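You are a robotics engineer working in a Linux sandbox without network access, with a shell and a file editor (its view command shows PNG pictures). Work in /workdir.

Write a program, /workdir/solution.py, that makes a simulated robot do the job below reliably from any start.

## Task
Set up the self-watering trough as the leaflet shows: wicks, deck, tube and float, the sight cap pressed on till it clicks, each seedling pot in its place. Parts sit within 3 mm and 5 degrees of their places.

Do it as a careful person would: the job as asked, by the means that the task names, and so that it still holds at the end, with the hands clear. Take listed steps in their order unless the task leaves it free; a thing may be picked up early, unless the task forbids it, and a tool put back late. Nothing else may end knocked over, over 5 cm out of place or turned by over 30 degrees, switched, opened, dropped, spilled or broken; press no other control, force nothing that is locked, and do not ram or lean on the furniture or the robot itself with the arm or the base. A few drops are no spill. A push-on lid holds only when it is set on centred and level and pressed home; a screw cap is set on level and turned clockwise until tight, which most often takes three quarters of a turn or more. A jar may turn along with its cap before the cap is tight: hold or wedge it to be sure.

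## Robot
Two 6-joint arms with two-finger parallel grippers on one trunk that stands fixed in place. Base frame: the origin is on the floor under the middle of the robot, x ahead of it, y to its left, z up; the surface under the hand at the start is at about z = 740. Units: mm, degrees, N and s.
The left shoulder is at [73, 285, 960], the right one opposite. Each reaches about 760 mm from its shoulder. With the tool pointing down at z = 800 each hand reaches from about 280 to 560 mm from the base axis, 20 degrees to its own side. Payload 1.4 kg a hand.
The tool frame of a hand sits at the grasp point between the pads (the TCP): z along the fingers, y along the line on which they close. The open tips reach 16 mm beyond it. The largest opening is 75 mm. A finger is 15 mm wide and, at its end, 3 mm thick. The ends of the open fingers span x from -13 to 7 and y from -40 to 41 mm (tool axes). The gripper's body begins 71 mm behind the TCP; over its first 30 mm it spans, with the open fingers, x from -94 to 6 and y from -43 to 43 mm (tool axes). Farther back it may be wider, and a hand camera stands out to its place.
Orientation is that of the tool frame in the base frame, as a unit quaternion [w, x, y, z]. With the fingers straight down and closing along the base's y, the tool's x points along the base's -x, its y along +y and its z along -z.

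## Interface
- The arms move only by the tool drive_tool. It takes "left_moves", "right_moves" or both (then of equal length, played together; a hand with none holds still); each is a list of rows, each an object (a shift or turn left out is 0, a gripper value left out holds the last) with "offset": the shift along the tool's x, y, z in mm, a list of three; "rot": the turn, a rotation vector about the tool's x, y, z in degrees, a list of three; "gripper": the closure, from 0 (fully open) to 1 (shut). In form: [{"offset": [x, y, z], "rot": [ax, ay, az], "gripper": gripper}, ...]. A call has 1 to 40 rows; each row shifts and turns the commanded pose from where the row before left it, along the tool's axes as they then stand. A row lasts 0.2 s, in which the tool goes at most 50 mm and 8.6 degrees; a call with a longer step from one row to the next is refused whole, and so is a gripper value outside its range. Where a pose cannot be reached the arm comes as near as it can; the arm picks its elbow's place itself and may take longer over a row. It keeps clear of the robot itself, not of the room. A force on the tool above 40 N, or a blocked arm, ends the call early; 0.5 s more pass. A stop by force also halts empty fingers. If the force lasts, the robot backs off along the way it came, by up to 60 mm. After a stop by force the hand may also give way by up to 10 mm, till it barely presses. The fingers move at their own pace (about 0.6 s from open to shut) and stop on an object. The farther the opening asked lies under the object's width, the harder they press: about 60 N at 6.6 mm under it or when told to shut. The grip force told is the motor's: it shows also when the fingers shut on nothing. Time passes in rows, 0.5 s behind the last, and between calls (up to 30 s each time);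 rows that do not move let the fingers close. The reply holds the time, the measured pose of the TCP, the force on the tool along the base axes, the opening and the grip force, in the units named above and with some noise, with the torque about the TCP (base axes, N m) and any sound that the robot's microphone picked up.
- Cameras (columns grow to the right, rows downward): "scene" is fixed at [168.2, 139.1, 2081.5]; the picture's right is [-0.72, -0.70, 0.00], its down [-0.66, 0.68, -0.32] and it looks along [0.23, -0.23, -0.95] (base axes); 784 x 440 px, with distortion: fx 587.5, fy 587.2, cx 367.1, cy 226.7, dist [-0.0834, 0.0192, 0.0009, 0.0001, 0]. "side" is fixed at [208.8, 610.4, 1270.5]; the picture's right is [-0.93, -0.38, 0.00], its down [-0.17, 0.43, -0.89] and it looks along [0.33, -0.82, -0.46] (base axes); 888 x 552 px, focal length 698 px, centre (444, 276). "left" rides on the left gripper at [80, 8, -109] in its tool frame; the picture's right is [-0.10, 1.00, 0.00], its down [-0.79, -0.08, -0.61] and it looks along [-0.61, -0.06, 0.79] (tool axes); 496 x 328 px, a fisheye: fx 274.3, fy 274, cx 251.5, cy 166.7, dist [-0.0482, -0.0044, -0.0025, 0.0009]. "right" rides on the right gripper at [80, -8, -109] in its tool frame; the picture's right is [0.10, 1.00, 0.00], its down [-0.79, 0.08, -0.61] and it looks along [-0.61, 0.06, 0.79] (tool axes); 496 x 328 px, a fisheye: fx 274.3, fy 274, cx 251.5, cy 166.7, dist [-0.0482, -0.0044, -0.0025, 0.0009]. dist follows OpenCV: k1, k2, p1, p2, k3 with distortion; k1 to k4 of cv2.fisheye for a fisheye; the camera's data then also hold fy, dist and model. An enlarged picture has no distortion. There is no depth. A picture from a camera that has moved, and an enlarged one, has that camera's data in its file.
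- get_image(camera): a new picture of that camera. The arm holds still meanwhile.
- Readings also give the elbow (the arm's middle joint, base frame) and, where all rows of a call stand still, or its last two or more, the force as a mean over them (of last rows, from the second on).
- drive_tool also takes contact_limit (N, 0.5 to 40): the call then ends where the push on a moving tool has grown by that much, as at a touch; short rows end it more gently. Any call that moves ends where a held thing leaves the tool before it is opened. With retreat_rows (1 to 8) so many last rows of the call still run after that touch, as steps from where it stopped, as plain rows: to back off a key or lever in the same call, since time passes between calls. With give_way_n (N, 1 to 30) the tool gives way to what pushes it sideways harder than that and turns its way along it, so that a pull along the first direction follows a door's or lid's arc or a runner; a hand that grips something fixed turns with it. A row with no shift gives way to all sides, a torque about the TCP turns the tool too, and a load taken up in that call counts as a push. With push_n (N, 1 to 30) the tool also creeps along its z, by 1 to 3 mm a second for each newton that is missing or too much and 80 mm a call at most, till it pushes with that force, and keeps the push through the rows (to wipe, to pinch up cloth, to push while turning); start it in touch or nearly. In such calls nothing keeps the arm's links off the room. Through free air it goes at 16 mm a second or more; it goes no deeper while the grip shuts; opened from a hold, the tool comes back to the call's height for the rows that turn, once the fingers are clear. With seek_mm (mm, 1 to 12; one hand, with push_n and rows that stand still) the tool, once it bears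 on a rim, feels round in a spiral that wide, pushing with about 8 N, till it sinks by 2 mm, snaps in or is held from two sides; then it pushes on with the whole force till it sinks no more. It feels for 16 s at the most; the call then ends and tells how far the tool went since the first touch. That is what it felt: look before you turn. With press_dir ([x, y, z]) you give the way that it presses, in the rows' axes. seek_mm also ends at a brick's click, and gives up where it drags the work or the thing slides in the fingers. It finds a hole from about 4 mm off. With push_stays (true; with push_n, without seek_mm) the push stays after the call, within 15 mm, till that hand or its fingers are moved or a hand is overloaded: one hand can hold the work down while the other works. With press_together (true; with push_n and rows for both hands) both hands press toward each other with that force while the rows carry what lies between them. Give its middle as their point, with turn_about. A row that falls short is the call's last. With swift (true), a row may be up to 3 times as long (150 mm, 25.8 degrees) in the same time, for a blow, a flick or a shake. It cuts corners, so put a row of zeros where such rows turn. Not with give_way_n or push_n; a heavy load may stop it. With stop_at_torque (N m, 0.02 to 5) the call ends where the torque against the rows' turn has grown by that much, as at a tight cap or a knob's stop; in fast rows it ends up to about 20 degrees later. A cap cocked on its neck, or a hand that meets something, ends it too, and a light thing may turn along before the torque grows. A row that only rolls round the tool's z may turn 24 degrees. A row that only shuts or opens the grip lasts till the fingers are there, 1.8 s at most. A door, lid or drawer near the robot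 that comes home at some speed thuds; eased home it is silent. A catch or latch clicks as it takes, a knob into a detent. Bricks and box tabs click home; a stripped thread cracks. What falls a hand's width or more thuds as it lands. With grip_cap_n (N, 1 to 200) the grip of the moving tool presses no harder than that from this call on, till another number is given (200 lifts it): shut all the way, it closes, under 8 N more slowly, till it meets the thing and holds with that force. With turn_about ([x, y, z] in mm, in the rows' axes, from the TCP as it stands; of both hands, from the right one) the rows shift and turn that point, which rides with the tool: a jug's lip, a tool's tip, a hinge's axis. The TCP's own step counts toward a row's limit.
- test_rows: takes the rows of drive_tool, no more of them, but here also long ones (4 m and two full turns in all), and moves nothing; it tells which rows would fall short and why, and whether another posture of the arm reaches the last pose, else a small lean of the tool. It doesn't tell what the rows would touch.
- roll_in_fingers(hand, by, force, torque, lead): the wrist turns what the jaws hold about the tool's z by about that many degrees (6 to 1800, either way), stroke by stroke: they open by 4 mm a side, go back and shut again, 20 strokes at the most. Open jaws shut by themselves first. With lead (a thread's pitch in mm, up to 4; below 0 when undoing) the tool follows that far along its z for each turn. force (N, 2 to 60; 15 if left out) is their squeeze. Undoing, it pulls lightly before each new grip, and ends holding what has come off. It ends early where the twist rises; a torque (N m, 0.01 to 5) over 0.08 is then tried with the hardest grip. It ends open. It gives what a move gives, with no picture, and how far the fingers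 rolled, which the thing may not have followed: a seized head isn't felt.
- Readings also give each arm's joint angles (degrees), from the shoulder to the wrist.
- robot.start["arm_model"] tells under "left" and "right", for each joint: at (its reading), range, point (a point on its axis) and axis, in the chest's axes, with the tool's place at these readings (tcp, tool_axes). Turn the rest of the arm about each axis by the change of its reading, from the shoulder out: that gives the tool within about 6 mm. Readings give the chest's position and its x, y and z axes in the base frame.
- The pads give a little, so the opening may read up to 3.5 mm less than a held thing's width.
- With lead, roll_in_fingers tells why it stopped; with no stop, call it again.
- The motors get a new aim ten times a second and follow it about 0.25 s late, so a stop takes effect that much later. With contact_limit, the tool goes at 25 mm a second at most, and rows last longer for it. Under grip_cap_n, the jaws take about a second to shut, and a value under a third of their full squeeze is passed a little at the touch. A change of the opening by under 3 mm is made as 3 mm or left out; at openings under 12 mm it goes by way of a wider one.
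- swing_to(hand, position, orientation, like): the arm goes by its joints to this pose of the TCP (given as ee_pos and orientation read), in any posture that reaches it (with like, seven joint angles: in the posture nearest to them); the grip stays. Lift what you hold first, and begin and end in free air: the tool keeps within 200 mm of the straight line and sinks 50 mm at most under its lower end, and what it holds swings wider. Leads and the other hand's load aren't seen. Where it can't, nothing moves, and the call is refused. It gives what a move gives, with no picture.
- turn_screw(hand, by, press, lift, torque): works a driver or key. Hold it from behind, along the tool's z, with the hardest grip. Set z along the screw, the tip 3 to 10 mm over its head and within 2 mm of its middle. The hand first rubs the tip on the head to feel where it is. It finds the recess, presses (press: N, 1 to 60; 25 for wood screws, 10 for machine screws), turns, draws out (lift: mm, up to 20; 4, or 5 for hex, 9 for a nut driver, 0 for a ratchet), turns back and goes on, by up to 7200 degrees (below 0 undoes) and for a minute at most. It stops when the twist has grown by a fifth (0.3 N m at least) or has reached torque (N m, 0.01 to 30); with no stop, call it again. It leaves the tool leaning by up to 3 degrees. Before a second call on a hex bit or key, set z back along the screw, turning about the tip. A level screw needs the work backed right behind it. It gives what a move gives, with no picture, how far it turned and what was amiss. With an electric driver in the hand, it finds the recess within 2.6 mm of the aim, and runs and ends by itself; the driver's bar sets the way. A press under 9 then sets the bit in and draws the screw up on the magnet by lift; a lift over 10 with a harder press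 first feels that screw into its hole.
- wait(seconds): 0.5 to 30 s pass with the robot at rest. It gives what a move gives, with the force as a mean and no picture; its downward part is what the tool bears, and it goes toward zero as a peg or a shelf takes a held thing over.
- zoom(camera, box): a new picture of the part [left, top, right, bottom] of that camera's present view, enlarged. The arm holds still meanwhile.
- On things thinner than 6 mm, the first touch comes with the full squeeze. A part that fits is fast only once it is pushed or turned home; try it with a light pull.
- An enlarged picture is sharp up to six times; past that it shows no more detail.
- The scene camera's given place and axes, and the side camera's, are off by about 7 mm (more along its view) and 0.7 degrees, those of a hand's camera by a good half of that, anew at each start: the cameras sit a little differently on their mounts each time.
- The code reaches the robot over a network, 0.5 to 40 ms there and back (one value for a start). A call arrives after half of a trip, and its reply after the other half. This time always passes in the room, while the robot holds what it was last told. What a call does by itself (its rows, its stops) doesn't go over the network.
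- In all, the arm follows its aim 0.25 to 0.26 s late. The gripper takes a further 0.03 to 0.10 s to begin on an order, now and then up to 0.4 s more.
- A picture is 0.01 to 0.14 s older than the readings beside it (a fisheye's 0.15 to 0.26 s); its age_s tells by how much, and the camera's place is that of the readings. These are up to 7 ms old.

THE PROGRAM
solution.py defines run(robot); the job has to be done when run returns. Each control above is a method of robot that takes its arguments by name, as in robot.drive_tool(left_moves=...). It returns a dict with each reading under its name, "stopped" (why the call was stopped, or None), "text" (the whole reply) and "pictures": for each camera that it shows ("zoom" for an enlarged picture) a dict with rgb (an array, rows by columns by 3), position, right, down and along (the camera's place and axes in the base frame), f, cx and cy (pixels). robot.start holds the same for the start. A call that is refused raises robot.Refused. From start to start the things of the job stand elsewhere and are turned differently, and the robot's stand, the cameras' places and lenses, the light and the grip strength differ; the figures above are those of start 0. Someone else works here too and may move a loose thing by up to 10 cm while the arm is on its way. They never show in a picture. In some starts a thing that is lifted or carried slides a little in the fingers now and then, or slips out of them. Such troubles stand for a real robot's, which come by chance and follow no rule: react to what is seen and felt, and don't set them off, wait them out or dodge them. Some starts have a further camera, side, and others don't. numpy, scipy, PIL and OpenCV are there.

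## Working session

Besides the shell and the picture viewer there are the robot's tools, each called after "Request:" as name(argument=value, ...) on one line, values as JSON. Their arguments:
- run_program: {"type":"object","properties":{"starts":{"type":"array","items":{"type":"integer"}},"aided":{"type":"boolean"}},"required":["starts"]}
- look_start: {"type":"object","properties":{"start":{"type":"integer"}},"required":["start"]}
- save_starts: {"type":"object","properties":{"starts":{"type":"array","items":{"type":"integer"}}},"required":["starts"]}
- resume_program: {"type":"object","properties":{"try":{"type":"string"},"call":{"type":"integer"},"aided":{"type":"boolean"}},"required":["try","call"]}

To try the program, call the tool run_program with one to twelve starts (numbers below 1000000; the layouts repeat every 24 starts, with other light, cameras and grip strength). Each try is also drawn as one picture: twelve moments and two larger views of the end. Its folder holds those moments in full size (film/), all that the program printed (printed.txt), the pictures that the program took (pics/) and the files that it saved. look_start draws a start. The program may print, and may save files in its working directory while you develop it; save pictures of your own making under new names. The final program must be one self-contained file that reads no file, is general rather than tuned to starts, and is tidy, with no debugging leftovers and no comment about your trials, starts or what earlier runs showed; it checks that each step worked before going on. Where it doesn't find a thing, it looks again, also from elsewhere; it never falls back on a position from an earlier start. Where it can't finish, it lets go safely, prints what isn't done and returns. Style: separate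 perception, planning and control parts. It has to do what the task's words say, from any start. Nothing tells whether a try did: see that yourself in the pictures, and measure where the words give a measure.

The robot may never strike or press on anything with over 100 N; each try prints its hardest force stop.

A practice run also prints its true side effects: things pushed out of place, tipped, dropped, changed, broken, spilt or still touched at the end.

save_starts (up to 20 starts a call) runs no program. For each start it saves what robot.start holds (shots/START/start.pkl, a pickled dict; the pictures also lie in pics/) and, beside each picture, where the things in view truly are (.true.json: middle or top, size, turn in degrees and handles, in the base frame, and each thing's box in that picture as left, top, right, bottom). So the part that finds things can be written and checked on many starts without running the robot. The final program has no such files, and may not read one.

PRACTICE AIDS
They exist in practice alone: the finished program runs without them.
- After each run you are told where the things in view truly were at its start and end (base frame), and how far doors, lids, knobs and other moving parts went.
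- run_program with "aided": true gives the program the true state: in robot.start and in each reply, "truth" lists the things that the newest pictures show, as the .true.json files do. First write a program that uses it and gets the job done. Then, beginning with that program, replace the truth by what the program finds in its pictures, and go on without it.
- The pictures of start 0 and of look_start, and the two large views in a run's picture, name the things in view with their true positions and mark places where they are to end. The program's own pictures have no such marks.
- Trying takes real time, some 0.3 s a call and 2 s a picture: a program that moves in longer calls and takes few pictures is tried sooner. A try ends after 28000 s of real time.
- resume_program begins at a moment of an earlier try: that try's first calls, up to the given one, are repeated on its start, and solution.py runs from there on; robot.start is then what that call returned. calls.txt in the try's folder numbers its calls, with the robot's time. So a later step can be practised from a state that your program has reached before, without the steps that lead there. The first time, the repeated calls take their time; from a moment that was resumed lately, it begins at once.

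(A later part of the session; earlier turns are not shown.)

View /workdir/v/a.png

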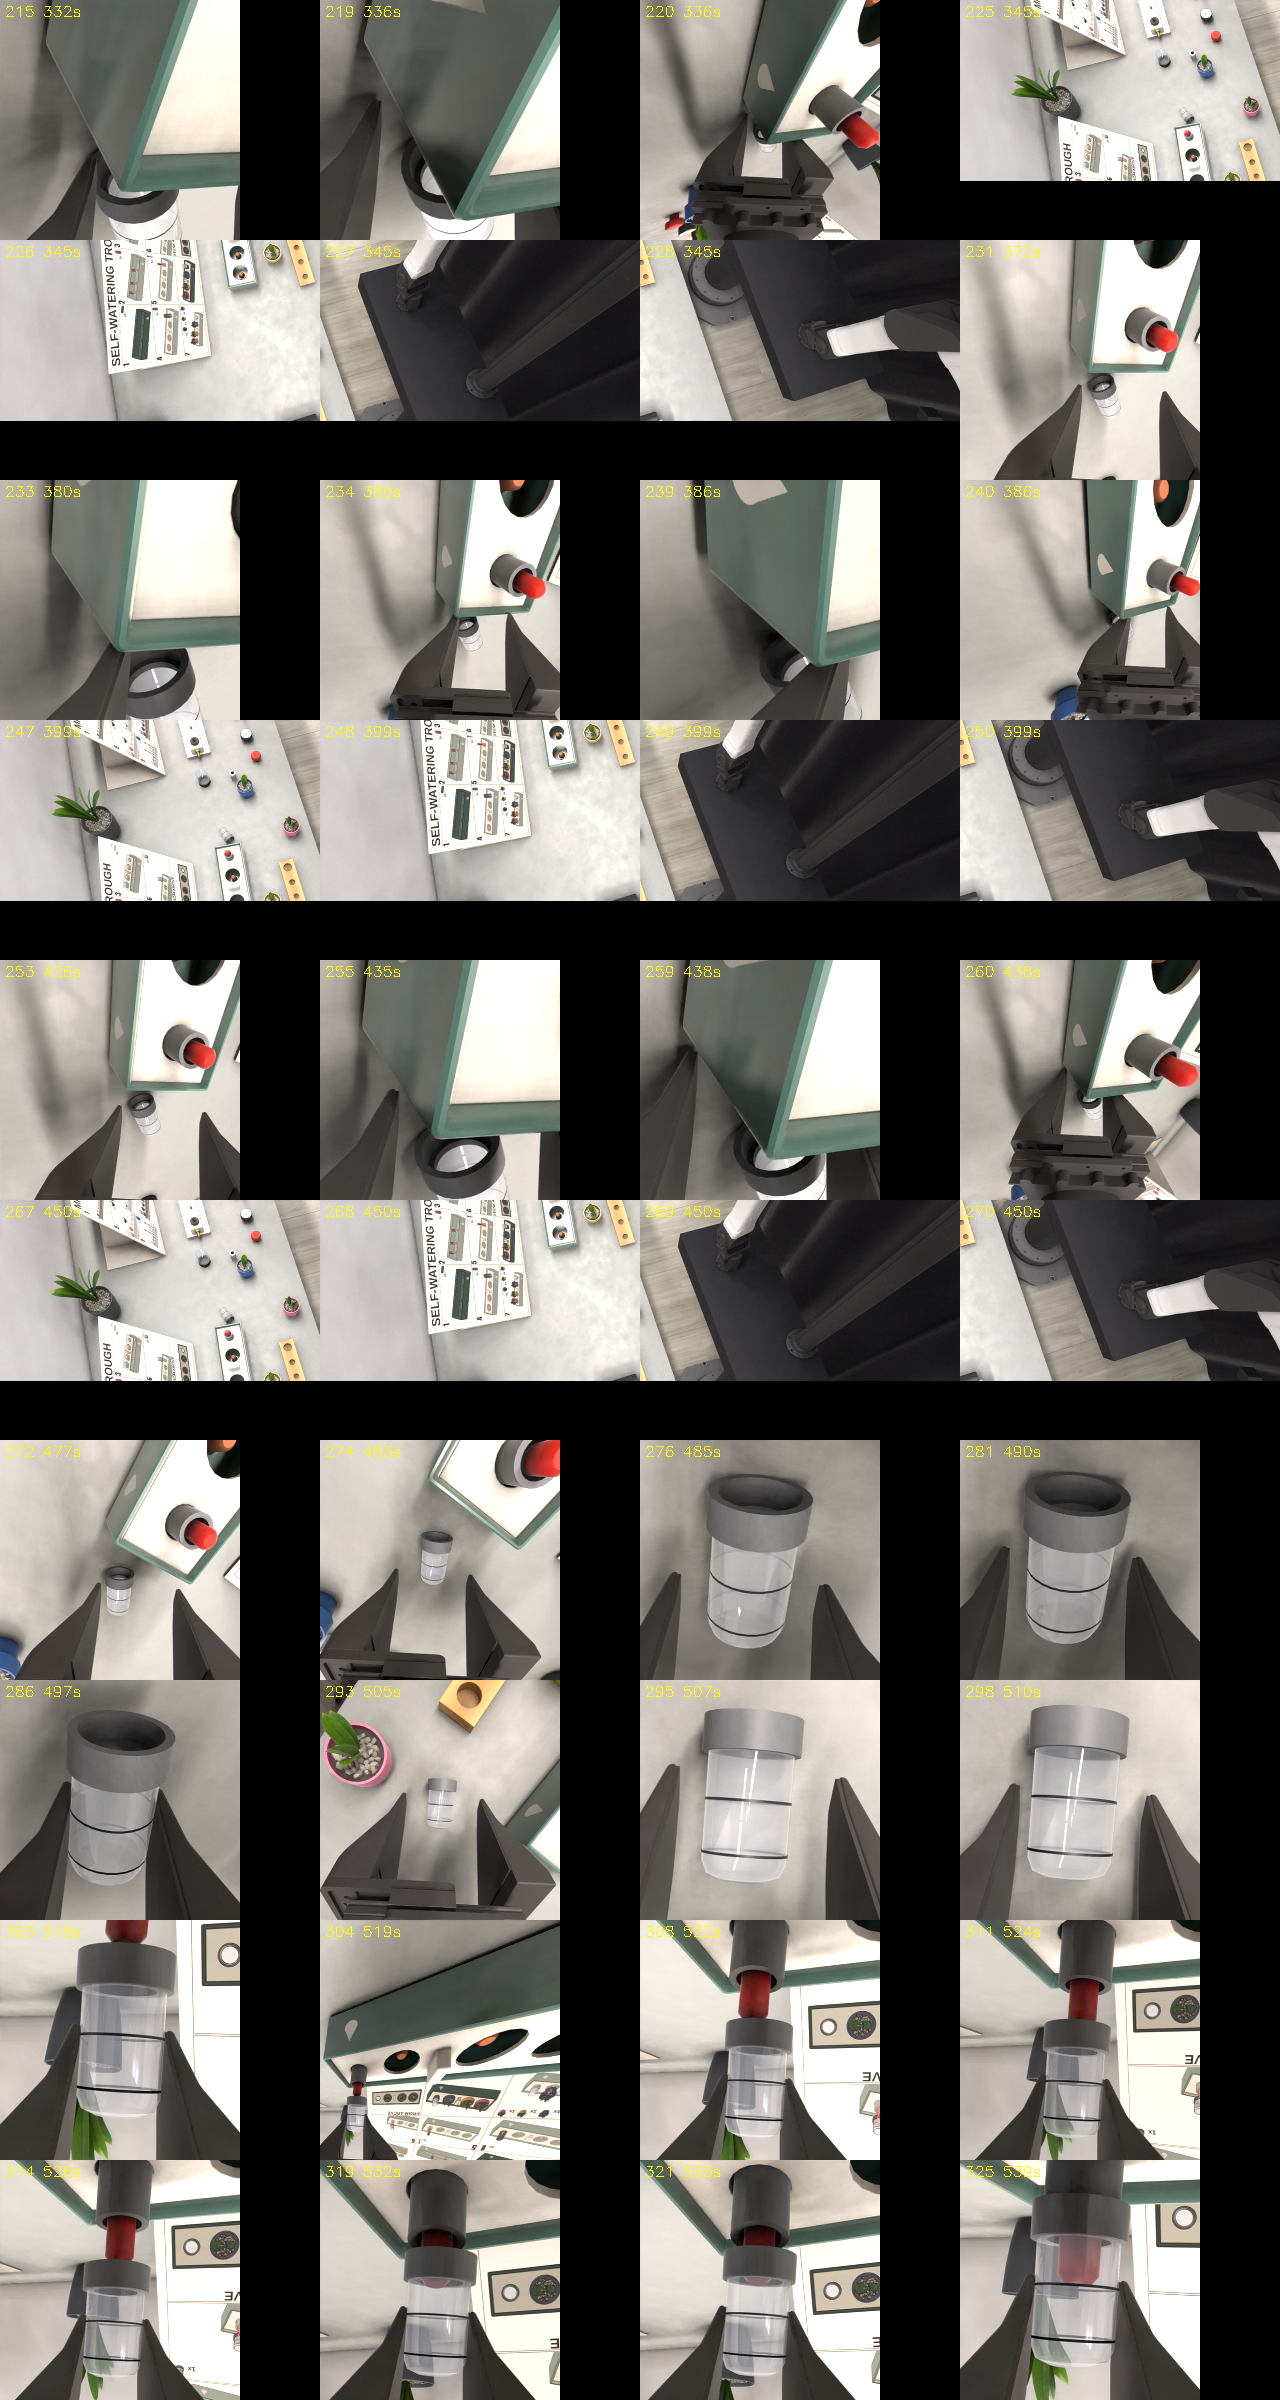

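```bash
cd /workdir; cat src/e_teyes.py src/c_edges.py
```

```text
# ======================================================================================
# Perception: asking the cameras
# ======================================================================================

class Eyes:
    """Takes pictures and brings the bench up to date from them."""

    def __init__(self, robot, bench, hands):
        self.bench, self.belief, self.hands = bench, bench.belief, hands
        self.scene = Camera(robot, "scene", Belief())
        self.overhead = self.last_survey = None

    def survey(self):
        """Looks over the whole table with the scene camera, in tiles that are fine enough for the small parts."""
        n = int(np.clip(np.ceil((self.scene.pose[2, 3] - TABLE) / self.scene.lens["f"] / 1.3), 2, 4))
        tile = self.scene.size / n
        view = plan_view([self.scene.zoom(tile * corner - tile / 30, tile * corner + tile * 31 / 30)
                          for corner in itertools.product(range(n), repeat=2)])
        self.overhead = self.overhead or Node(self.belief, None, view.told, variances((7, 7, 12), 0.7))
        self.last_survey = self.bench.survey(self.overhead, view, [hand.outline() for hand in self.hands])
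        self.map_clutter()

    def map_clutter(self):
        self.last_survey.eye = self.overhead.pose
        self.bench.clutter = Clutter(self.last_survey)

    def find_fingers(self, hand):
        """Measures where the hand's camera sits from the outline of the empty fingers."""
        view = hand.camera.look_at(apply(hand.pose, [(0, 0, 12), (-10, 0, -40)]), hand.gap / 2 + 14)
        fit = fit_shape(view, finger_outline(hand.gap), *self.belief.expect(hand.camera, hand.tool))
        if fit and fit.found > 0.6:
            self.belief.update(hand.camera, hand.tool, fit)
        return bool(fit) and fit.found > 0.6

    def picture(self, hand, things, margin):
        """A picture that shows the things whole."""
        return hand.camera.look_at(np.vstack([t.corners for t in things]), margin)

    def screens(self, hand, thing):
        """What may hide the thing from the hand's camera."""
        back, others = inv(hand.camera.pose), [t for t in self.bench.things if t.state != "lost" and t is not thing]
        doubt = [0.6 + 2 * np.sqrt(np.trace(self.belief.expect(thing, t)[1][:3, :3]) / 3) for t in others]
        return [(hand_shape(round(hand.gap * 2) / 2), back @ hand.pose, 0.8)] + [
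            (t.kind.shape, back @ t.pose, min(grow, 3)) for t, grow in zip(others, doubt)
            if np.linalg.norm(t.middle - thing.middle) < 220 + t.kind.radius]

    def in_sight(self, hand, view, thing):
        """How many of the thing's edge samples the picture should show."""
        return len(Samples(view, thing.kind.shape, inv(hand.camera.pose) @ thing.pose, self.screens(hand, thing)))

    def measure(self, hand, view, thing):
        """Fits the thing in a picture. True: found; False: it isn't there; None: too little of it is in sight.

        While the fit is poor it searches more widely, and also without blur, in which other things' edges mislead less.
        """
        if self.in_sight(hand, view, thing) < 14:
            return None
        screens = self.screens(hand, thing)
        T, covariance = self.belief.expect(hand.camera, thing)
        best = moved = None
        for share, blur, enough in ((0.05, 12, 0.8), (0.05, 2, 0.75), (1, 12, 0.75), (1, 2, 0.6), (12, 12, 1)):
            shaken = share * thing.shake()
            fit = fit_shape(view, thing.kind.shape, T, 1.5 * covariance + shaken, screens, blur)
            if fit and fit.count >= 14 and (not best or fit.score > best.score + 0.04):
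                best, moved = fit.blurred(variances(0.08, 0.08)), shaken
            if best and best.found >= enough:
                break
        surprising = best and best.surprise(T, covariance) > 20
        if not best or best.found < (0.5 if surprising or not thing.sighted else 0.4):
            return False
        if surprising:
            pushed = moved + level_variances(thing.pose, (40, 40, 0), (0, 0, 10))
            explains = best.surprise(T, covariance) - best.surprise(T, covariance + pushed) > 16
            thing.doubt(pushed if thing.state == "loose" and explains else moved)
        self.belief.update(hand.camera, thing, best)
        return True

    def check_ends(self, hand, view, thing):
        """Turns the thing's estimate round if the picture shows it the other way round."""
        T, covariance = self.belief.expect(hand.camera, thing)
        covariance, screens = 1.5 * covariance + thing.shake(), self.screens(hand, thing)
        for turned in thing.kind.lookalikes(thing.pose):
            if fits_better_flipped(view, thing.kind.shape, T, inv(thing.pose) @ turned, covariance, screens):
                return thing.rest(turned, 6, 3)

    def search(self, hand, thing, point, within, guesses=()):
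        """Looks for a lost thing at some guessed poses, and lying or standing anywhere round a point."""
        kind, view = thing.kind, hand.camera.look_at(ring_points(within + 20, 0, n=8) + point, 15)
        for other in self.bench.neighbours(point, within):
            self.measure(hand, view, self.bench.stand_in(other))
        eye = hand.camera.pose
        screens = [(hand_shape(FULL_GAP), inv(eye) @ hand.pose, 0.8)] + [
            (t.kind.shape, inv(eye) @ t.pose, 1.5) for t in self.bench.standing()]
        rough = sweep(view, eye, kind.shape, fallen_poses(kind), self.bench.perches(kind, point, within),
                      lambda pose, spots: (spots, np.zeros(len(spots))), 3)
        poses, fits = distinct(rough, kind, 3, 21), []
        poses += [other for pose in poses for other in kind.lookalikes(pose)]
        for pose, in_sight in [(pose, 0) for pose in guesses] + [(pose, 0.6) for pose in poses]:
            T, covariance = inv(eye) @ pose, level_variances(pose, (4, 4, 7), (6, 6, 4))
            fit = fit_shape(view, kind.shape, T, covariance, screens)
            clear = fit and fit.count >= 25 and fit.seen > in_sight and fit.found > 0.65 and fit.score > 0.3
            if (clear and fit.surprise(T, covariance) < 15 and thing.refutations(eye @ fit.pose) < 2
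                    and self.bench.fits_with(thing, eye @ fit.pose)):
                fits.append(fit)
        if fits:
            fit = max(fits, key=lambda f: f.score + 0.1 * f.seen)
            thing.put(None, eye @ fit.pose, variances(8, 10))
            thing.state, thing.sighted, thing.concealed = "loose", False, True
            self.belief.update(hand.camera, thing, fit.blurred(variances(1, 1)))
            self.last_survey.explain(kind, thing.pose)
            self.map_clutter()
        return bool(fits)
# ======================================================================================
# Perception: fitting a shape's edges to a picture
# ======================================================================================

class View:
    """An enlarged (pinhole) picture and the pose of its camera as the robot tells it."""

    def __init__(self, picture):
        self.rgb = np.asarray(picture["rgb"])
        self.f, self.centre = picture["f"], np.array([picture["cx"], picture["cy"]]) - 0.5
        self.told = camera_pose(picture)
        self.size = np.array(self.rgb.shape[1::-1])
        self.log = np.log(self.rgb.astype(np.float32) + 20)
        self._slopes = {}

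    def project(self, X):
        return self.centre + self.f * X[..., :2] / np.maximum(X[..., 2:], 1.0)

    def holds(self, pixels, border=3):
        return ((pixels >= border) & (pixels <= self.size - 1 - border)).all(-1)

    def slopes(self, blur):
        """Gradients of the log colours, scaled so that a step gives its height."""
        if blur not in self._slopes:
            soft = cv2.GaussianBlur(self.log, (0, 0), blur)
            gain = np.sqrt(2 * np.pi * (blur ** 2 + 0.8)) / 8
            self._slopes[blur] = [cv2.Sobel(soft, -1, dx, 1 - dx, scale=gain) for dx in (1, 0)]
        return self._slopes[blur]

    def response(self, pixels, normals, cues, blur):
        """The strength of the expected edge at the pixels; the last axes run over the edge samples."""
        at = np.ascontiguousarray(pixels, np.float32).reshape(-1, len(normals), 2)
        gx, gy = (cv2.remap(g, at, None, cv2.INTER_LINEAR) for g in self.slopes(blur))
        n, cues = normals.astype(np.float32), cues.astype(np.float32)
        across = gx * n[:, :1] + gy * n[:, 1:]
        along = gy * n[:, :1] - gx * n[:, 1:]
        signed = np.einsum("mnc,nc->mn", across, cues) - 0.6 * np.abs(np.einsum("mnc,nc->mn", along, cues))
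        free = ~cues.any(1)
        if free.any():
            power = [np.sqrt(np.einsum("mnc,mnc->mn", g[:, free], g[:, free]) / 3) for g in (across, along)]
            signed[:, free] = power[0] - 0.8 * power[1]
        return signed


def camera_pose(picture):
    """The camera's frame: x to the picture's right, y down, z along the view."""
    axes = np.array([picture[k] for k in ("right", "down", "along")], float).T
    return frame(Rotation.from_matrix(axes).as_matrix(), picture["position"])


class Samples:
    """The visible edge samples of a shape at the pose T (in the camera's frame)."""

    def __init__(self, view, shape, T, screens):
        eye = inv(T)[:3, 3]
        rows = shape.edges_from(eye)
        X = apply(T, rows[:, :3])
        keep = (X[:, 2] > 20) & view.holds(view.project(X))
        keep[keep] = ~shape.hides(rows[keep, :3], eye, -0.25)
        unscreened = keep.sum()
        for other, pose, grow in screens:
            back = inv(pose)
            keep[keep] = ~other.hides(apply(back, X[keep]), back[:3, 3], grow)
        self.seen = keep.sum() / max(unscreened, 1)
        rows, X = rows[keep], X[keep]
        pixels = view.project(X)
        tangent = view.project(X + 0.1 * rows[:, 3:6] @ T[:3, :3].T) - pixels
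        normals = unit(tangent[:, ::-1] * (1, -1))
        inside = ((view.project(X + 0.1 * unit(rows[:, 6:9]) @ T[:3, :3].T) - pixels) * normals).sum(1)
        scale = 0.1 * view.f / X[:, 2]
        clear = (np.abs(inside) > 0.12 * scale) & (np.linalg.norm(tangent, axis=1) > 0.1 * scale)
        self.points, self.cues, self.pixels = rows[clear, :3], rows[clear, 9:], pixels[clear]
        self.normals = (normals * np.sign(inside)[:, None])[clear]
        X = X[clear]
        self.scale = view.f / X[:, 2]
        moves = [np.broadcast_to(a, X.shape) for a in T[:3, :3].T]
        moves += [np.cross(a, X - T[:3, 3]) for a in T[:3, :3].T]
        moves = np.stack(moves, -1)
        self.jacobian = (moves[:, :2] - (X[:, :2] / X[:, 2:])[:, :, None] * moves[:, 2:]) * self.scale[:, None, None]

    def __len__(self):
        return len(self.points)


class Fit:
    """A shape's pose in a picture: the twist from `pose` that the edges ask for is inv(info) @ pull."""

    def __init__(self, pose, info, pull, samples, found, score):
        self.pose, self.info, self.pull = pose, info, pull
        self.count, self.seen = len(samples), samples.seen      # edge samples, and the share that nothing screens
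        self.found, self.score = found, score                   # the share that lies on edges, and how well

    def blurred(self, covariance):
        """The same fit, trusted no further than this covariance."""
        soften = np.linalg.inv(np.eye(6) + self.info @ covariance)
        self.info, self.pull = soften @ self.info, soften @ self.pull
        return self

    def surprise(self, T, covariance):
        """The squared distance, in standard deviations, from an expected pose."""
        pull = self.info @ twist_between(T, self.pose) + self.pull
        step = np.linalg.solve(np.eye(6) + self.info @ covariance, pull)
        return step @ covariance @ step


def saturate(response):
    """Limits an edge's strength, so that strong edges don't outweigh the rest of an outline."""
    return response / (np.abs(response) + 0.15)


def search_poses(view, shape, T, root, screens, coarsest, rng):
    """Random search round T, from a blur of `coarsest` pixels down; `root` is the root of the twist's covariance."""
    samples = Samples(view, shape, T, screens)
    if len(samples) < 8:
        return []
    some = rng.permutation(len(samples))[:140]
    points, normals, cues = samples.points[some], samples.normals[some], samples.cues[some]
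    spread = np.sqrt(np.mean(np.sum((samples.jacobian[some] @ root) ** 2, axis=(1, 2))))
    if spread < 1.5:
        return []
    extent = np.linalg.norm(samples.pixels.std(0))
    _, gains, axes = np.linalg.svd((samples.jacobian[some] @ root).reshape(-1, 6), full_matrices=False)
    gains = gains / np.sqrt(len(some))
    blurs = [b for b in (12, 8, 5, 3, 2) if b <= max(2, min(spread / 1.5, extent / 4, coarsest))]
    z = rng.standard_normal((int(np.clip(60 * (spread / blurs[0]) ** 2, 1000, 6000)), 6)) * 1.3
    z[0] = 0
    for blur in blurs[:1] + blurs + [2]:
        d = z @ root.T
        local = points @ Rotation.from_rotvec(d[:, 3:]).as_matrix().transpose(0, 2, 1) + d[:, None, :3]
        score = saturate(view.response(view.project(apply(T, local)), normals, cues, blur)).mean(1)
        order = np.argsort(0.004 * (z ** 2).sum(1) - score)
        best = z[order[:40]]
        jitter = np.minimum(0.5, 0.7 * blur / np.maximum(gains, 1e-6))
        z = np.vstack([best, np.repeat(best, 20, 0) + (rng.standard_normal((800, 6)) * jitter) @ axes])
    chosen = []
    for candidate in best:
        if all(np.linalg.norm(gains * (axes @ (candidate - c))) > 2.0 for c in chosen):
            chosen.append(candidate)
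    return [twisted(T, root @ c) for c in chosen[:3]]


def edge_offsets(view, samples, reach):
    """For each sample the offset (px) along its normal to the likeliest edge, and that edge's strength."""
    steps = np.arange(-reach, reach + 0.25, 0.5)
    at = samples.pixels + steps[:, None, None] * samples.normals
    tangents = samples.normals[:, ::-1] * (1, -1)
    profile = sum(view.response(at + s * tangents, samples.normals, samples.cues, 0.8) for s in (-1.5, 0, 1.5)) / 3
    peak = np.zeros(profile.shape, bool)
    peak[1:-1] = (profile[1:-1] >= profile[:-2]) & (profile[1:-1] > profile[2:])
    worth = np.where(peak, profile, 0) * np.exp(-1.5 * (steps / reach) ** 2)[:, None]
    k, n = np.clip(worth.argmax(0), 1, len(steps) - 2), np.arange(len(samples))
    before, top, after = profile[k - 1, n], profile[k, n], profile[k + 1, n]
    fraction = np.clip((after - before) / np.maximum(2 * (2 * top - before - after), 1e-6), -0.5, 0.5)
    return steps[k] + 0.5 * fraction, np.where(peak[k, n], np.maximum(top, 0), 0)


def refine_pose(view, shape, T, prior, prior_info, screens):
    """Robust least squares on the edges, from the pose T on. Edges of one cue share an unknown bias."""
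    for reach in (6, 4, 3, 3):
        samples = Samples(view, shape, T, screens)
        if len(samples) < 8:
            return None
        offsets, strength = edge_offsets(view, samples, reach)
        group = np.unique(samples.cues @ (1, 2, 4), return_inverse=True)[1]
        A = np.c_[np.einsum("ni,nik->nk", samples.normals, samples.jacobian), np.eye(group.max() + 1)[group]]
        noise = np.hypot(0.35, 0.12 * samples.scale)
        trust = np.clip((strength - 0.03) / 0.08, 0, 1)
        known = np.eye(A.shape[1]) / (0.8 * noise.mean()) ** 2
        known[:6, :6] = prior_info
        back, d = np.r_[twist_between(T, prior), np.zeros(A.shape[1] - 6)], np.zeros(A.shape[1])
        for width in (reach / 1.5, reach / 2.5, reach / 3.5, reach / 3.5):
            weight = trust / noise ** 2 / (1 + ((offsets - A @ d) / np.maximum(width, 1.5 * noise)) ** 2) ** 2
            weight *= min(1.0, 40 / len(samples))
            info = A.T @ (A * weight[:, None])
            d = np.linalg.solve(info + known, A.T @ (weight * offsets) + known @ back)
        T, left = twisted(T, d[:6]), offsets - A @ d
    close = np.exp(-0.5 * (left / (2 * noise)) ** 2)
    found = float(np.mean((np.abs(left) < 2.5 * noise) & (trust > 0.4)))
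    back = twist_between(T, prior)
    score = float(np.mean(close * saturate(strength))) - 0.002 * back @ prior_info @ back
    info = info[:6, :6] - info[:6, 6:] @ np.linalg.solve((info + known)[6:, 6:], info[6:, :6])
    return Fit(T, info, A[:, :6].T @ (weight * left), samples, found, score)


def fit_shape(view, shape, T, covariance, screens=(), coarsest=12):
    """The best fit of a shape that is expected at T (camera frame) with this covariance of its twist."""
    covariance = covariance + np.diag([1e-4] * 3 + [1e-8] * 3)
    root, prior_info = np.linalg.cholesky(covariance), np.linalg.inv(covariance)
    starts = [T] + search_poses(view, shape, T, root, screens, coarsest, np.random.default_rng(0))
    fits = [refine_pose(view, shape, start, T, prior_info, screens) for start in starts]
    return max((f for f in fits if f), key=lambda f: f.score, default=None)


def fits_better_flipped(view, shape, T, flip, covariance, screens):
    """Whether a shape that is expected at T clearly fits better at T @ flip; the flip is a half turn."""
    fits = [fit_shape(view, shape, T @ F, adjoint(inv(F)) @ covariance @ adjoint(inv(F)).T, screens)
            for F in (np.eye(4), flip)]
    if not all(fits):
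        return False
    T = fits[0].pose if fits[0].score > fits[1].score else fits[1].pose @ flip
    kept, changed = (fit_shape(view, shape, pose, variances(1, 0.5), screens) for pose in (T, T @ flip))
    comparable = kept and changed and changed.count > 0.6 * kept.count
    return bool(comparable and changed.found > 0.6 and changed.score > kept.score + 0.03)
```

```bash
cd /workdir; cat src/e_survey.py
```

```text
# ======================================================================================
# Perception: finding things on the table
# ======================================================================================

PIXEL = 1.2                                   # mm on the table for a pixel of the plan view
CORNER, EXTENT = np.array([100.0, 820.0]), np.array([860.0, 1640.0])     # its nearest left corner, and its size


def plan_view(views):
    """Joins pictures from one place into the view of a camera there that looks straight down."""
    eye = views[0].told[:3, 3]
    f, size = (eye[2] - TABLE) / PIXEL, tuple((EXTENT / PIXEL).astype(int))
    centre = (eye[:2] - CORNER) * (1, -1) / PIXEL
    axes = np.diag([1.0, -1.0, -1.0])
    total, weight = np.zeros((*size[::-1], 3), np.float32), np.full((*size[::-1], 1), 1e-9, np.float32)
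    for view in views:
        lens = np.array([[view.f, 0, view.centre[0]], [0, view.f, view.centre[1]], [0, 0, 1]])
        H = lens @ view.told[:3, :3].T @ axes @ np.array([[1, 0, -centre[0]], [0, 1, -centre[1]], [0, 0, f]])
        inside = cv2.distanceTransform(np.pad(np.ones(view.size[::-1] - 2, np.uint8), 1), cv2.DIST_L1, 3)
        flags = cv2.INTER_LINEAR | cv2.WARP_INVERSE_MAP
        image, inside = (cv2.warpPerspective(a.astype(np.float32), H, size, flags=flags) for a in (view.rgb, inside))
        shared = (inside > 2) & (weight[..., 0] > 4)
        if shared.sum() > 500:
            image *= (total[shared] / weight[shared]).mean(0) / image[shared].mean(0)
        total += image * inside[..., None] ** 2
        weight += inside[..., None] ** 2
    rgb = np.clip(total / weight, 0, 255).astype(np.uint8)
    return View(dict(rgb=rgb, f=f, cx=centre[0] + 0.5, cy=centre[1] + 0.5,
                     position=eye, right=axes[0], down=axes[1], along=axes[2]))


def disc(radius):
    return cv2.getStructuringElement(cv2.MORPH_ELLIPSE, (2 * int(radius / PIXEL) + 1,) * 2)


def main_patch(mask):
    """The largest connected patch of a plan view's mask in front of the robot."""
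    count, labels = cv2.connectedComponents(mask.astype(np.uint8), connectivity=4)
    middle = labels[len(labels) // 6:-len(labels) // 6, int(230 / PIXEL):int(600 / PIXEL)]
    return labels == 1 + np.bincount(middle.ravel(), minlength=count + 2)[1:].argmax()


def behind_table_edge(view):
    """Marks what lies behind the table's front edge, the farthest line that runs right across a plan view."""
    steps = np.linalg.norm(view.slopes(1.2)[0], axis=2)
    y, x = np.indices(steps.shape)
    rows = np.flatnonzero(view.rgb[:, int(300 / PIXEL)].any(1))[::4]
    slants = np.arange(-0.04, 0.041, 0.002)
    columns = np.arange(400 / PIXEL) + np.multiply.outer(slants, rows - rows.mean())[..., None]
    lines = np.median(lookup(steps, np.stack(np.broadcast_arrays(columns, rows[:, None]), -1)), axis=1)
    strength = lines.max(0)
    grain = np.median(strength[int(310 / PIXEL):])
    edge = np.flatnonzero(strength >= min(7 * grain, strength.max()))[-1]
    return x > edge + slants[lines[:, edge].argmax()] * (y - rows.mean())


def lookup(image, pixels):
    x, y = np.moveaxis(np.rint(pixels).astype(int), -1, 0)
    return image[np.clip(y, 0, image.shape[0] - 1), np.clip(x, 0, image.shape[1] - 1)]


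def resting_poses(kind, lying):
    """The ways that a part can rest on the table over the origin."""
    if not kind.round:
        turns = {LEAFLET: (224, 320), BLOCK: (0, 180)}.get(kind, (0, 360))
        return frame(about(2, np.arange(*turns, 4)), TABLE * UP)
    if not lying:
        return frame(None, TABLE * UP)[None]
    turns = about(2, np.arange(0, 180 if kind.reversible else 360, 6)) @ about(1, 90)
    return frame(turns, (TABLE + kind.radius) * UP - turns[..., 2] * kind.height / 2)


def fallen_poses(kind):
    """The same for a part that may also lean on something."""
    if not kind.round:
        return resting_poses(kind, False)
    leans = ((0, 360), (14, 45), (75, 8), (90, 6), (105, 8))[:5 - kind.reversible]
    turns = np.array([about(2, turn) @ about(1, lean) for lean, step in leans for turn in range(0, 360, step)])
    lowest = (turns[:, 2] @ kind.corners().T).min(1)
    return frame(turns, np.outer(TABLE - lowest, UP) - turns[..., 2] * (1, 1, 0) * kind.height / 2)


def sweep(view, eye, shape, poses, spots, plausible, blur):
    """Scores a shape's edges for every pose moved to every spot; gives the best (score, pose) of each neighbourhood.

    `plausible` gives, for a pose, the spots that are worth scoring and a head start for each.
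    `eye` is the camera's pose.
    """
    found, back = [], inv(eye)
    for pose in poses:
        worth, bonus = plausible(pose, spots)
        cells = (worth[:, :2] // 160) @ (100, 1)
        for cell in np.unique(cells):
            here = worth[cells == cell]
            middle = here.mean(0)
            T = back @ shifted(pose, middle)
            samples = Samples(view, shape, T, ())
            if len(samples) < 8:
                continue
            some = np.linspace(0, len(samples) - 1, min(len(samples), 70)).astype(int)
            pixels = view.project(apply(T, samples.points[some]) + ((here - middle) @ eye[:3, :3])[:, None])
            scores = saturate(view.response(pixels, samples.normals[some], samples.cues[some], blur)).mean(1)
            scores += bonus[cells == cell]
            for _ in range(4):
                best = scores.argmax()
                found.append((scores[best], shifted(pose, here[best])))
                scores[np.linalg.norm(here - here[best], axis=1) < 15] = -1
    return sorted(found, key=lambda item: -item[0])


def distinct(rough, kind, tries, count):
    """The best `count` poses of a sweep that differ from each other, with up to `tries` of them at one place."""
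    poses, tried = [], np.zeros((0, 2, 3))
    for _, pose in rough:
        marks = apply(pose, [UP * kind.height / 2, kind.corners()[0]])
        apart = np.linalg.norm(tried - marks, axis=2)
        if (apart[:, 0] < 25).sum() < tries and (apart[:, 1] > 10).all():
            poses, tried = poses + [pose], np.vstack([tried, marks[None]])
            if len(poses) == count:
                break
    return poses


def spots_round(point, within, step):
    """A grid at height 0 round a point, as far as the table may extend."""
    spots = np.stack(np.meshgrid(np.arange(170, 860, step), np.arange(-760, 760, step), 0.0), -1).reshape(-1, 3)
    return spots[np.linalg.norm(spots[:, :2] - point[:2], axis=1) < within]


def opened(mask, radius):
    return cv2.morphologyEx(mask.astype(np.uint8), cv2.MORPH_OPEN, disc(radius)) > 0


class Survey:
    """Finds parts in a plan view, one after the other; what is left over is clutter."""

    def __init__(self, view, eye):
        self.view, self.eye = view, eye
        gx, gy = view.slopes(1.2)
        self.table = behind_table_edge(view)
        self.plain = opened((np.sqrt((gx ** 2 + gy ** 2).mean(2)) < 0.085) & (view.rgb.max(2) > 0), 5) & self.table
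        self.bare = main_patch(self.plain) | ~self.table
        self.unexplained = ~self.bare & (view.rgb.max(2) > 0)
        self.shaded = np.zeros(self.bare.shape, bool)
        self.known = []

    def pixels(self, points):
        return self.view.project(apply(inv(self.eye), points))

    def silhouette(self, kind, pose, margin):
        mask = np.zeros(self.bare.shape, np.uint8)
        cv2.fillConvexPoly(mask, cv2.convexHull(np.rint(self.pixels(apply(pose, kind.corners()))).astype(np.int32)), 1)
        return cv2.dilate(mask, disc(margin)) > 0

    def explain(self, kind, pose):
        """Puts what the picture shows at this place down to a known part."""
        self.known.append((kind.shape, inv(self.eye) @ pose, 0.5))
        self.unexplained &= ~self.silhouette(kind, pose, 4)
        self.shaded |= self.silhouette(kind, pose, 22)

    def overlook(self, points, radius):
        """Leaves out what lies behind a thick line through the points, such as an arm."""
        mask = np.zeros(self.bare.shape, np.uint8)
        width = 2 * radius * self.view.f / apply(inv(self.eye), points)[:, 2].min()
        cv2.polylines(mask, [np.rint(self.pixels(points)).astype(np.int32)], False, 1, int(width))
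        self.unexplained &= mask == 0

    def _plausible(self, kind, mask, pose, spots):
        """A part lies where the mask is, with some bare table and little that is unexplained round it."""
        def share(points, of=mask):
            return lookup(of, self.pixels(points + spots[:, None])).mean(1)
        if kind.round:
            inside = apply(pose, np.outer((0.1, 0.3, 0.6, 0.9), UP * kind.steps[0][1]))
            outside, most = ring_points(kind.radius + 35, 0, n=12) + inside.mean(0), 0.55
            least, bare = (0.2, 0.3) if kind is CAP else (0.4, 0.1)
            spots = spots[share(outside, self.bare) > bare]
        else:
            x, y, a, b, _ = kind.slabs[0]
            rim = np.array([(i, j, 0) for i in (-1, -0.5, 0, 0.5, 1) for j in (-1, 1)] + [(-1, 0, 0), (1, 0, 0)])
            inside, outside = (apply(pose, rim * (a, b, 0) + np.sign(rim) * margin + (x, y, 0)) for margin in (-3, 25))
            least, most = 0.65, 0.75
            spots = spots[share(inside[4:6]) > 0]
        spots = spots[share(inside) > least]
        spots = spots[share(outside) < most]
        return spots, (0.1 if kind.round else 0.4) * (share(inside) - share(outside))

    def fit(self, kind, pose, covariance):
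        return fit_shape(self.view, kind.far_shape, inv(self.eye) @ pose, covariance, self.known)

    def candidates(self, kind, poses, near, within):
        """Fits of the part's shape within some distance of a point."""
        mask = opened(self.unexplained, 2) if kind.round else self.unexplained
        step, tries = (1.5, 6) if kind is CAP else (2.0, 2) if kind.round else (5.0, 3)
        spots = spots_round(near, within, step)
        small = opened(mask & ~opened(mask, kind.radius + 25), 2) if kind.round else mask
        spots = spots[lookup(cv2.dilate(small.astype(np.uint8), disc(9)), self.pixels(spots + TABLE * UP)) > 0]
        rough = sweep(self.view, self.eye, kind.far_shape, poses, spots,
                      lambda *a: self._plausible(kind, mask, *a), 1.5 if kind.round else 3)
        fits = [self.fit(kind, pose, level_variances(pose, (step, step, 8), (0.6, 0.6, 4)))
                for pose in distinct(rough, kind, tries, tries * (8 if kind.round else 3))]
        fits = sorted((f for f in fits if f and f.seen > 0.4), key=lambda f: -f.score)
        for pose in [other for f in fits[:2] for other in kind.lookalikes(self.eye @ f.pose)]:
            fits.append(self.fit(kind, pose, level_variances(pose, (6, 6, 4) if kind.round else 2, (0.6, 0.6, 3))))
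        return [f for f in fits if f]


class Clutter:
    """The things that the survey left unexplained, as heaps that are the higher the wider they are."""

    CELL = 6.0

    def __init__(self, survey):
        self.origin = np.array([CORNER[0], CORNER[1] - EXTENT[1], TABLE])
        cells = np.moveaxis(np.indices((*(EXTENT / self.CELL).astype(int), 1)), 0, -1)[:, :, 0]
        pixels = survey.pixels(self.origin + self.CELL * cells)
        free = main_patch(survey.plain | survey.shaded & survey.table)
        self.table = lookup(free, pixels)
        front = int(np.median(lookup(survey.table, pixels).argmax(0))) + 3
        heaps = lookup(opened(~free & survey.unexplained, 6), pixels)
        heaps[:front] = self.table[:front] = False
        self.front = self.origin[0] + self.CELL * front
        heaps[-1] = True
        height = np.where(heaps, np.minimum(80 + 1.5 * self.CELL * ndimage.distance_transform_edt(heaps), 300), -1)
        air = self.CELL * np.arange(60) > height[..., None]
        self.field = self.CELL * ndimage.distance_transform_edt(air).astype(np.float32)

    def _cells(self, points):
        return np.clip(np.rint((points - self.origin) / self.CELL).astype(int), 0, np.array(self.field.shape) - 1)

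    def distance(self, points):
        return self.field[tuple(self._cells(points).T)]

    def on_table(self, points):
        return self.table[tuple(np.moveaxis(self._cells(points), -1, 0)[:2])]


class Thing(Node):
    """One part. Its state is "lost", "loose", "held" or "seated"."""

    def __init__(self, belief, kind):
        super().__init__(belief, None, np.eye(4), variances(1, 1))
        self.kind, self.state, self.place = kind, "lost", None
        self.last_seen = None      # where a hand last saw or held it before it got lost
        self.refuted = []          # (place, weight) where it seemed to be, but wasn't
        self.sighted = False       # a hand has seen it where it is
        self.rechecked = False     # a hand has missed it once
        self.concealed = False     # the scene camera doesn't show it

    @property
    def middle(self):
        return apply(self.pose, self.kind.shape.centre)

    @property
    def corners(self):
        return apply(self.pose, self.kind.corners())

    @property
    def top(self):
        return max(prism[-1] for prism in self.kind.prisms(self.pose))

    @property
    def lying(self):
        return self.pose[2, 2] < 0.7

    def rest(self, pose, shift, turn):
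        """Sets the part down on the table, to within `shift` mm and `turn` degrees."""
        lean = 2.0 if self.kind is FLOAT or pose[2, 2] < 0.7 else 0.25
        self.put(None, pose, level_variances(pose, (shift, shift, 0.4 + lean / 2), (lean, lean, turn)))
        self.state, self.concealed = "loose", False

    def lose(self):
        """Keeps the last known pose only as a place to begin the search."""
        if self.sighted:
            self.last_seen = self.middle
        self.put(None, self.pose, variances(1, 1))
        self.state = "lost"

    def refute(self, weight):
        """Gives up the estimate, and notes with some weight that this place may have been a false find."""
        self.refuted.append((self.middle, weight))
        self.sighted &= not weight
        self.lose()

    def refutations(self, pose):
        """How much speaks against finding the part at about this pose."""
        middle = apply(pose, self.kind.shape.centre)
        return sum(weight for place, weight in self.refuted if np.linalg.norm(middle - place) < 25)

    def grip(self, tool, grasp):
        """Hands the part over to a tool whose pads have centred and squared it."""
        T = inv(tool.pose) @ self.pose
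        if self.kind.reversible and (grasp.pose @ T)[2, 2] < 0:
            T = T @ frame(about(0, 180), self.kind.height * UP)
        pads = frame(None, Grasp.PAD)
        width, centre = grasp.pose[:3, 1], apply(grasp.pose, Grasp.PAD)
        across = T[:3, :3] @ width
        if self.kind.round and abs(width[2]) < 0.5:
            square = turn_onto(T[:3, 2], T[:3, 2] * (1, 0, 1))
        else:
            square = turn_onto(across, (0, np.sign(across[1]), 0))
        T = pads @ frame(square) @ inv(pads) @ T
        self.state = "held"
        self.put(tool, shifted(T, -apply(T, centre) * (0, 1, 0)), variances(0.25, 0.4))
        self.doubt(self.shake() / 4)

    def seat(self, seat):
        self.put(seat.guide, seat.local, variances((0.8, 0.8, 0.6), 1.0 if self.kind.round else 0.3))
        self.state, self.place = "seated", seat

    def shake(self):
        """How the part may have moved unnoticed, as the covariance of its twist."""
        if self.state == "held":
            A = adjoint(inv(self.local) @ frame(None, Grasp.PAD))
            return A @ variances((2, 0.3, 2), (1, 4, 1)) @ A.T
        if self.state == "seated":
            return variances((0.7, 0.7, 1.5), 1.2 if self.kind.round else 0.5)
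        lean = 1.0 if self.kind is FLOAT or self.lying else 0.1
        return level_variances(self.pose, (2.5, 2.5, 0.1), (lean, lean, 4 if self.kind.round else 1))

    def in_full_view(self, camera, view):
        X = apply(inv(camera.pose), self.corners)
        return bool(view.holds(view.project(X)).all() and (X[:, 2] > 20).all())


class Bench:
    """All that is known of the things on the table."""

    # the least score of a fit in the plan view
    SURE = {TROUGH: 0.3, LEAFLET: 0.35, BLOCK: 0.4, DECK: 0.45, CAP: 0.2, TUBE: 0.36, WICK: 0.42, FLOAT: 0.36}

    def __init__(self):
        self.belief = Belief()
        kinds = [TROUGH, LEAFLET, DECK, BLOCK, FLOAT, *POTS.values(), TUBE, WICK, WICK, WICK, CAP]
        self.things = [Thing(self.belief, kind) for kind in kinds]
        self.trough, self.leaflet, self.deck, self.block, self.float, *pots, self.tube = self.things[:9]
        self.pots, self.wicks, self.cap = dict(zip(POTS, pots)), self.things[9:12], self.things[12]
        self.clutter = None

    @property
    def landmark(self):
        """What best shows where the trough is."""
        return self.deck if self.deck.state == "seated" else self.trough

    def stand_in(self, thing):
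        """What is measured to learn where the thing is."""
        return self.landmark if thing is self.trough else thing

    def either_way(self, thing):
        """Whether the thing's ends may be mistaken; a trough with parts in it can't have turned round unnoticed."""
        filled = thing is self.trough and any(t.state == "seated" for t in self.things)
        return bool(thing.kind.pivots) and not filled

    def standing(self, without=()):
        """The things whose places are known and that no hand holds."""
        return [t for t in self.things if t.state in ("loose", "seated") and t not in without]

    def neighbours(self, point, within):
        """The loose things round a point, the largest first."""
        near = [t for t in self.standing([self.leaflet])
                if t.state == "loose" and np.linalg.norm(t.middle - point) < within + t.kind.radius]
        return sorted(near, key=lambda t: -t.kind.radius)

    def fits_with(self, thing, pose):
        """Whether a pose agrees with what is known: the place isn't taken, and a filled trough hasn't turned round."""
        middle = apply(pose, thing.kind.shape.centre)
        if thing is self.trough:
            return self.either_way(thing) or pose[:3, 0] @ thing.pose[:3, 0] > 0
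        on_leaflet = (np.abs(apply(inv(self.leaflet.pose), middle)[:2] - (0, 150)) < (210, 150)).all()
        if on_leaflet and self.leaflet.state != "lost":
            return False
        return not any(np.linalg.norm((t.middle - middle)[:2]) < 11 for t in self.standing()
                       if t.kind is thing.kind or {t.kind, thing.kind} == {WICK, FLOAT})

    def hidden_share(self, points, eye, without):
        """The share of the points that other things hide from an eye."""
        hidden = [t.kind.shape.hides(apply(inv(t.pose), points), apply(inv(t.pose), eye), 1.0)
                  for t in self.standing(without)]
        return np.any(hidden, axis=0).mean()

    def perches(self, kind, point, within):
        """Spots round a point, with their heights over the table, on which a part may have come to rest."""
        spots = spots_round(point, within, 3.0 if kind.round else 6.0)
        perches, inside = [spots], (LEDGE + PLATE,) if self.deck.state == "seated" else (FLOOR + 3, 30, RIM)
        for base, half, levels in ((self.trough, (135, 40), inside), (self.block, (115, 22), (BLOCK.height,))):
            over = np.abs(apply(inv(base.pose), spots)[:, :2]) < np.array(half) + (0 if kind.round else 90)
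            perches += [spots[over.all(1)] + level * UP for level in levels if base.state == "loose"]
        return np.vstack(perches)

    def survey(self, viewer, view, arms):
        """Brings all things up to date from a plan view; `arms` are the joints' places of the arms in it."""
        survey = Survey(view, viewer.pose)
        for points in arms:
            survey.overlook(points, 70)
        for thing in self.standing():
            if thing.state == "loose" and not thing.concealed and not self._confirm(survey, viewer, thing):
                thing.lose()
        for thing in self.things:
            if thing.state == "lost":
                self._search(survey, viewer, thing)
            if thing.state in ("loose", "seated") and (thing.state == "loose" or self.trough.state == "loose"):
                survey.explain(thing.kind, thing.pose)
        return survey

    def _confirm(self, survey, viewer, thing):
        """Whether the thing still is where it was."""
        thing.doubt(level_variances(thing.pose, (1, 1, 0), (0, 0, 0.5)))
        T, covariance = self.belief.expect(viewer, thing)
        screens = [(t.kind.shape, inv(viewer.pose) @ t.pose, 1.0) for t in self.standing([thing])]
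        fit = fit_shape(survey.view, thing.kind.far_shape, T, covariance + variances(1, 0.5), screens)
        return bool(fit) and (fit.score > 0.85 * self.SURE.get(thing.kind, 0.27) or fit.seen < 0.25)

    def _search(self, survey, viewer, thing):
        """Looks for a lost thing in the plan view; the more false finds there were, the better a fit has to be."""
        kind, misled = thing.kind, sum(weight for _, weight in thing.refuted)
        least = self.SURE.get(kind, 0.27) * (1 + 0.1 * misled)
        if kind is not TROUGH and self.trough.state == "lost":
            return
        near, within = (np.array([500.0, 0, 0]), 900) if kind is TROUGH else (self.trough.middle, 620)
        if kind is LEAFLET:
            near, within = near + (290, 0, 0), 300
        elif thing.last_seen is not None:
            near, within = thing.last_seen, 330
        attempts = [lambda: self._in_block(survey)] if kind is FLOAT and self.block.state == "loose" else []
        for lying in ((True, False) if kind is CAP else (False, True) if kind.round else (False,)):
            attempts.append(lambda lying=lying: survey.candidates(kind, resting_poses(kind, lying), near, within))
        for attempt in attempts:
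            rated = []
            for fit in filter(None, attempt()):
                pose = survey.eye @ fit.pose
                if fit.score > least and thing.refutations(pose) < 1 and self.fits_with(thing, pose):
                    far = np.linalg.norm(pose[:2, 3] - near[:2]) / 620
                    rated.append((fit.score + fit.found * kind.round - 0.15 * far ** 2, fit))
            if rated:
                return self._adopt(survey, viewer, thing, max(rated, key=lambda r: r[0])[1])

    def _in_block(self, survey):
        """Fits of the float in the block's holes."""
        poses = [self.block.pose @ frame(None, (x, 0, 5)) for x in (-43, 43)]
        return [fit_shape(survey.view, FLOAT.shape, inv(survey.eye) @ pose, variances((2, 2, 1), (2, 2, 0.1)),
                          [(BLOCK.shape, inv(survey.eye) @ self.block.pose, -3)]) for pose in poses]

    def _adopt(self, survey, viewer, thing, fit):
        """Takes a fit for the thing, which rests on the table or in the block."""
        pose, kind = survey.eye @ fit.pose, thing.kind
        if kind.round and pose[2, 2] < 0.7:
            levelled = turn_onto(pose[:3, 2], pose[:3, 2] * (1, 1, 0)) @ pose[:3, :3]
            pose = frame(levelled, (*pose[:2, 3], TABLE + kind.radius))
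        else:
            at_block = self.block.state == "loose" and np.linalg.norm(pose[:2, 3] - self.block.middle[:2]) < 55
            pose = flat_pose(*pose[:2, 3], TABLE + 5 * (kind is FLOAT and at_block), heading(pose[:3, 0]))
        thing.rest(pose, 30, 10)
        thing.sighted = False
        self.belief.update(viewer, thing, fit.blurred(variances((0.7, 0.7, 3), (3, 3, 0.7))))
        survey.eye = viewer.pose
```

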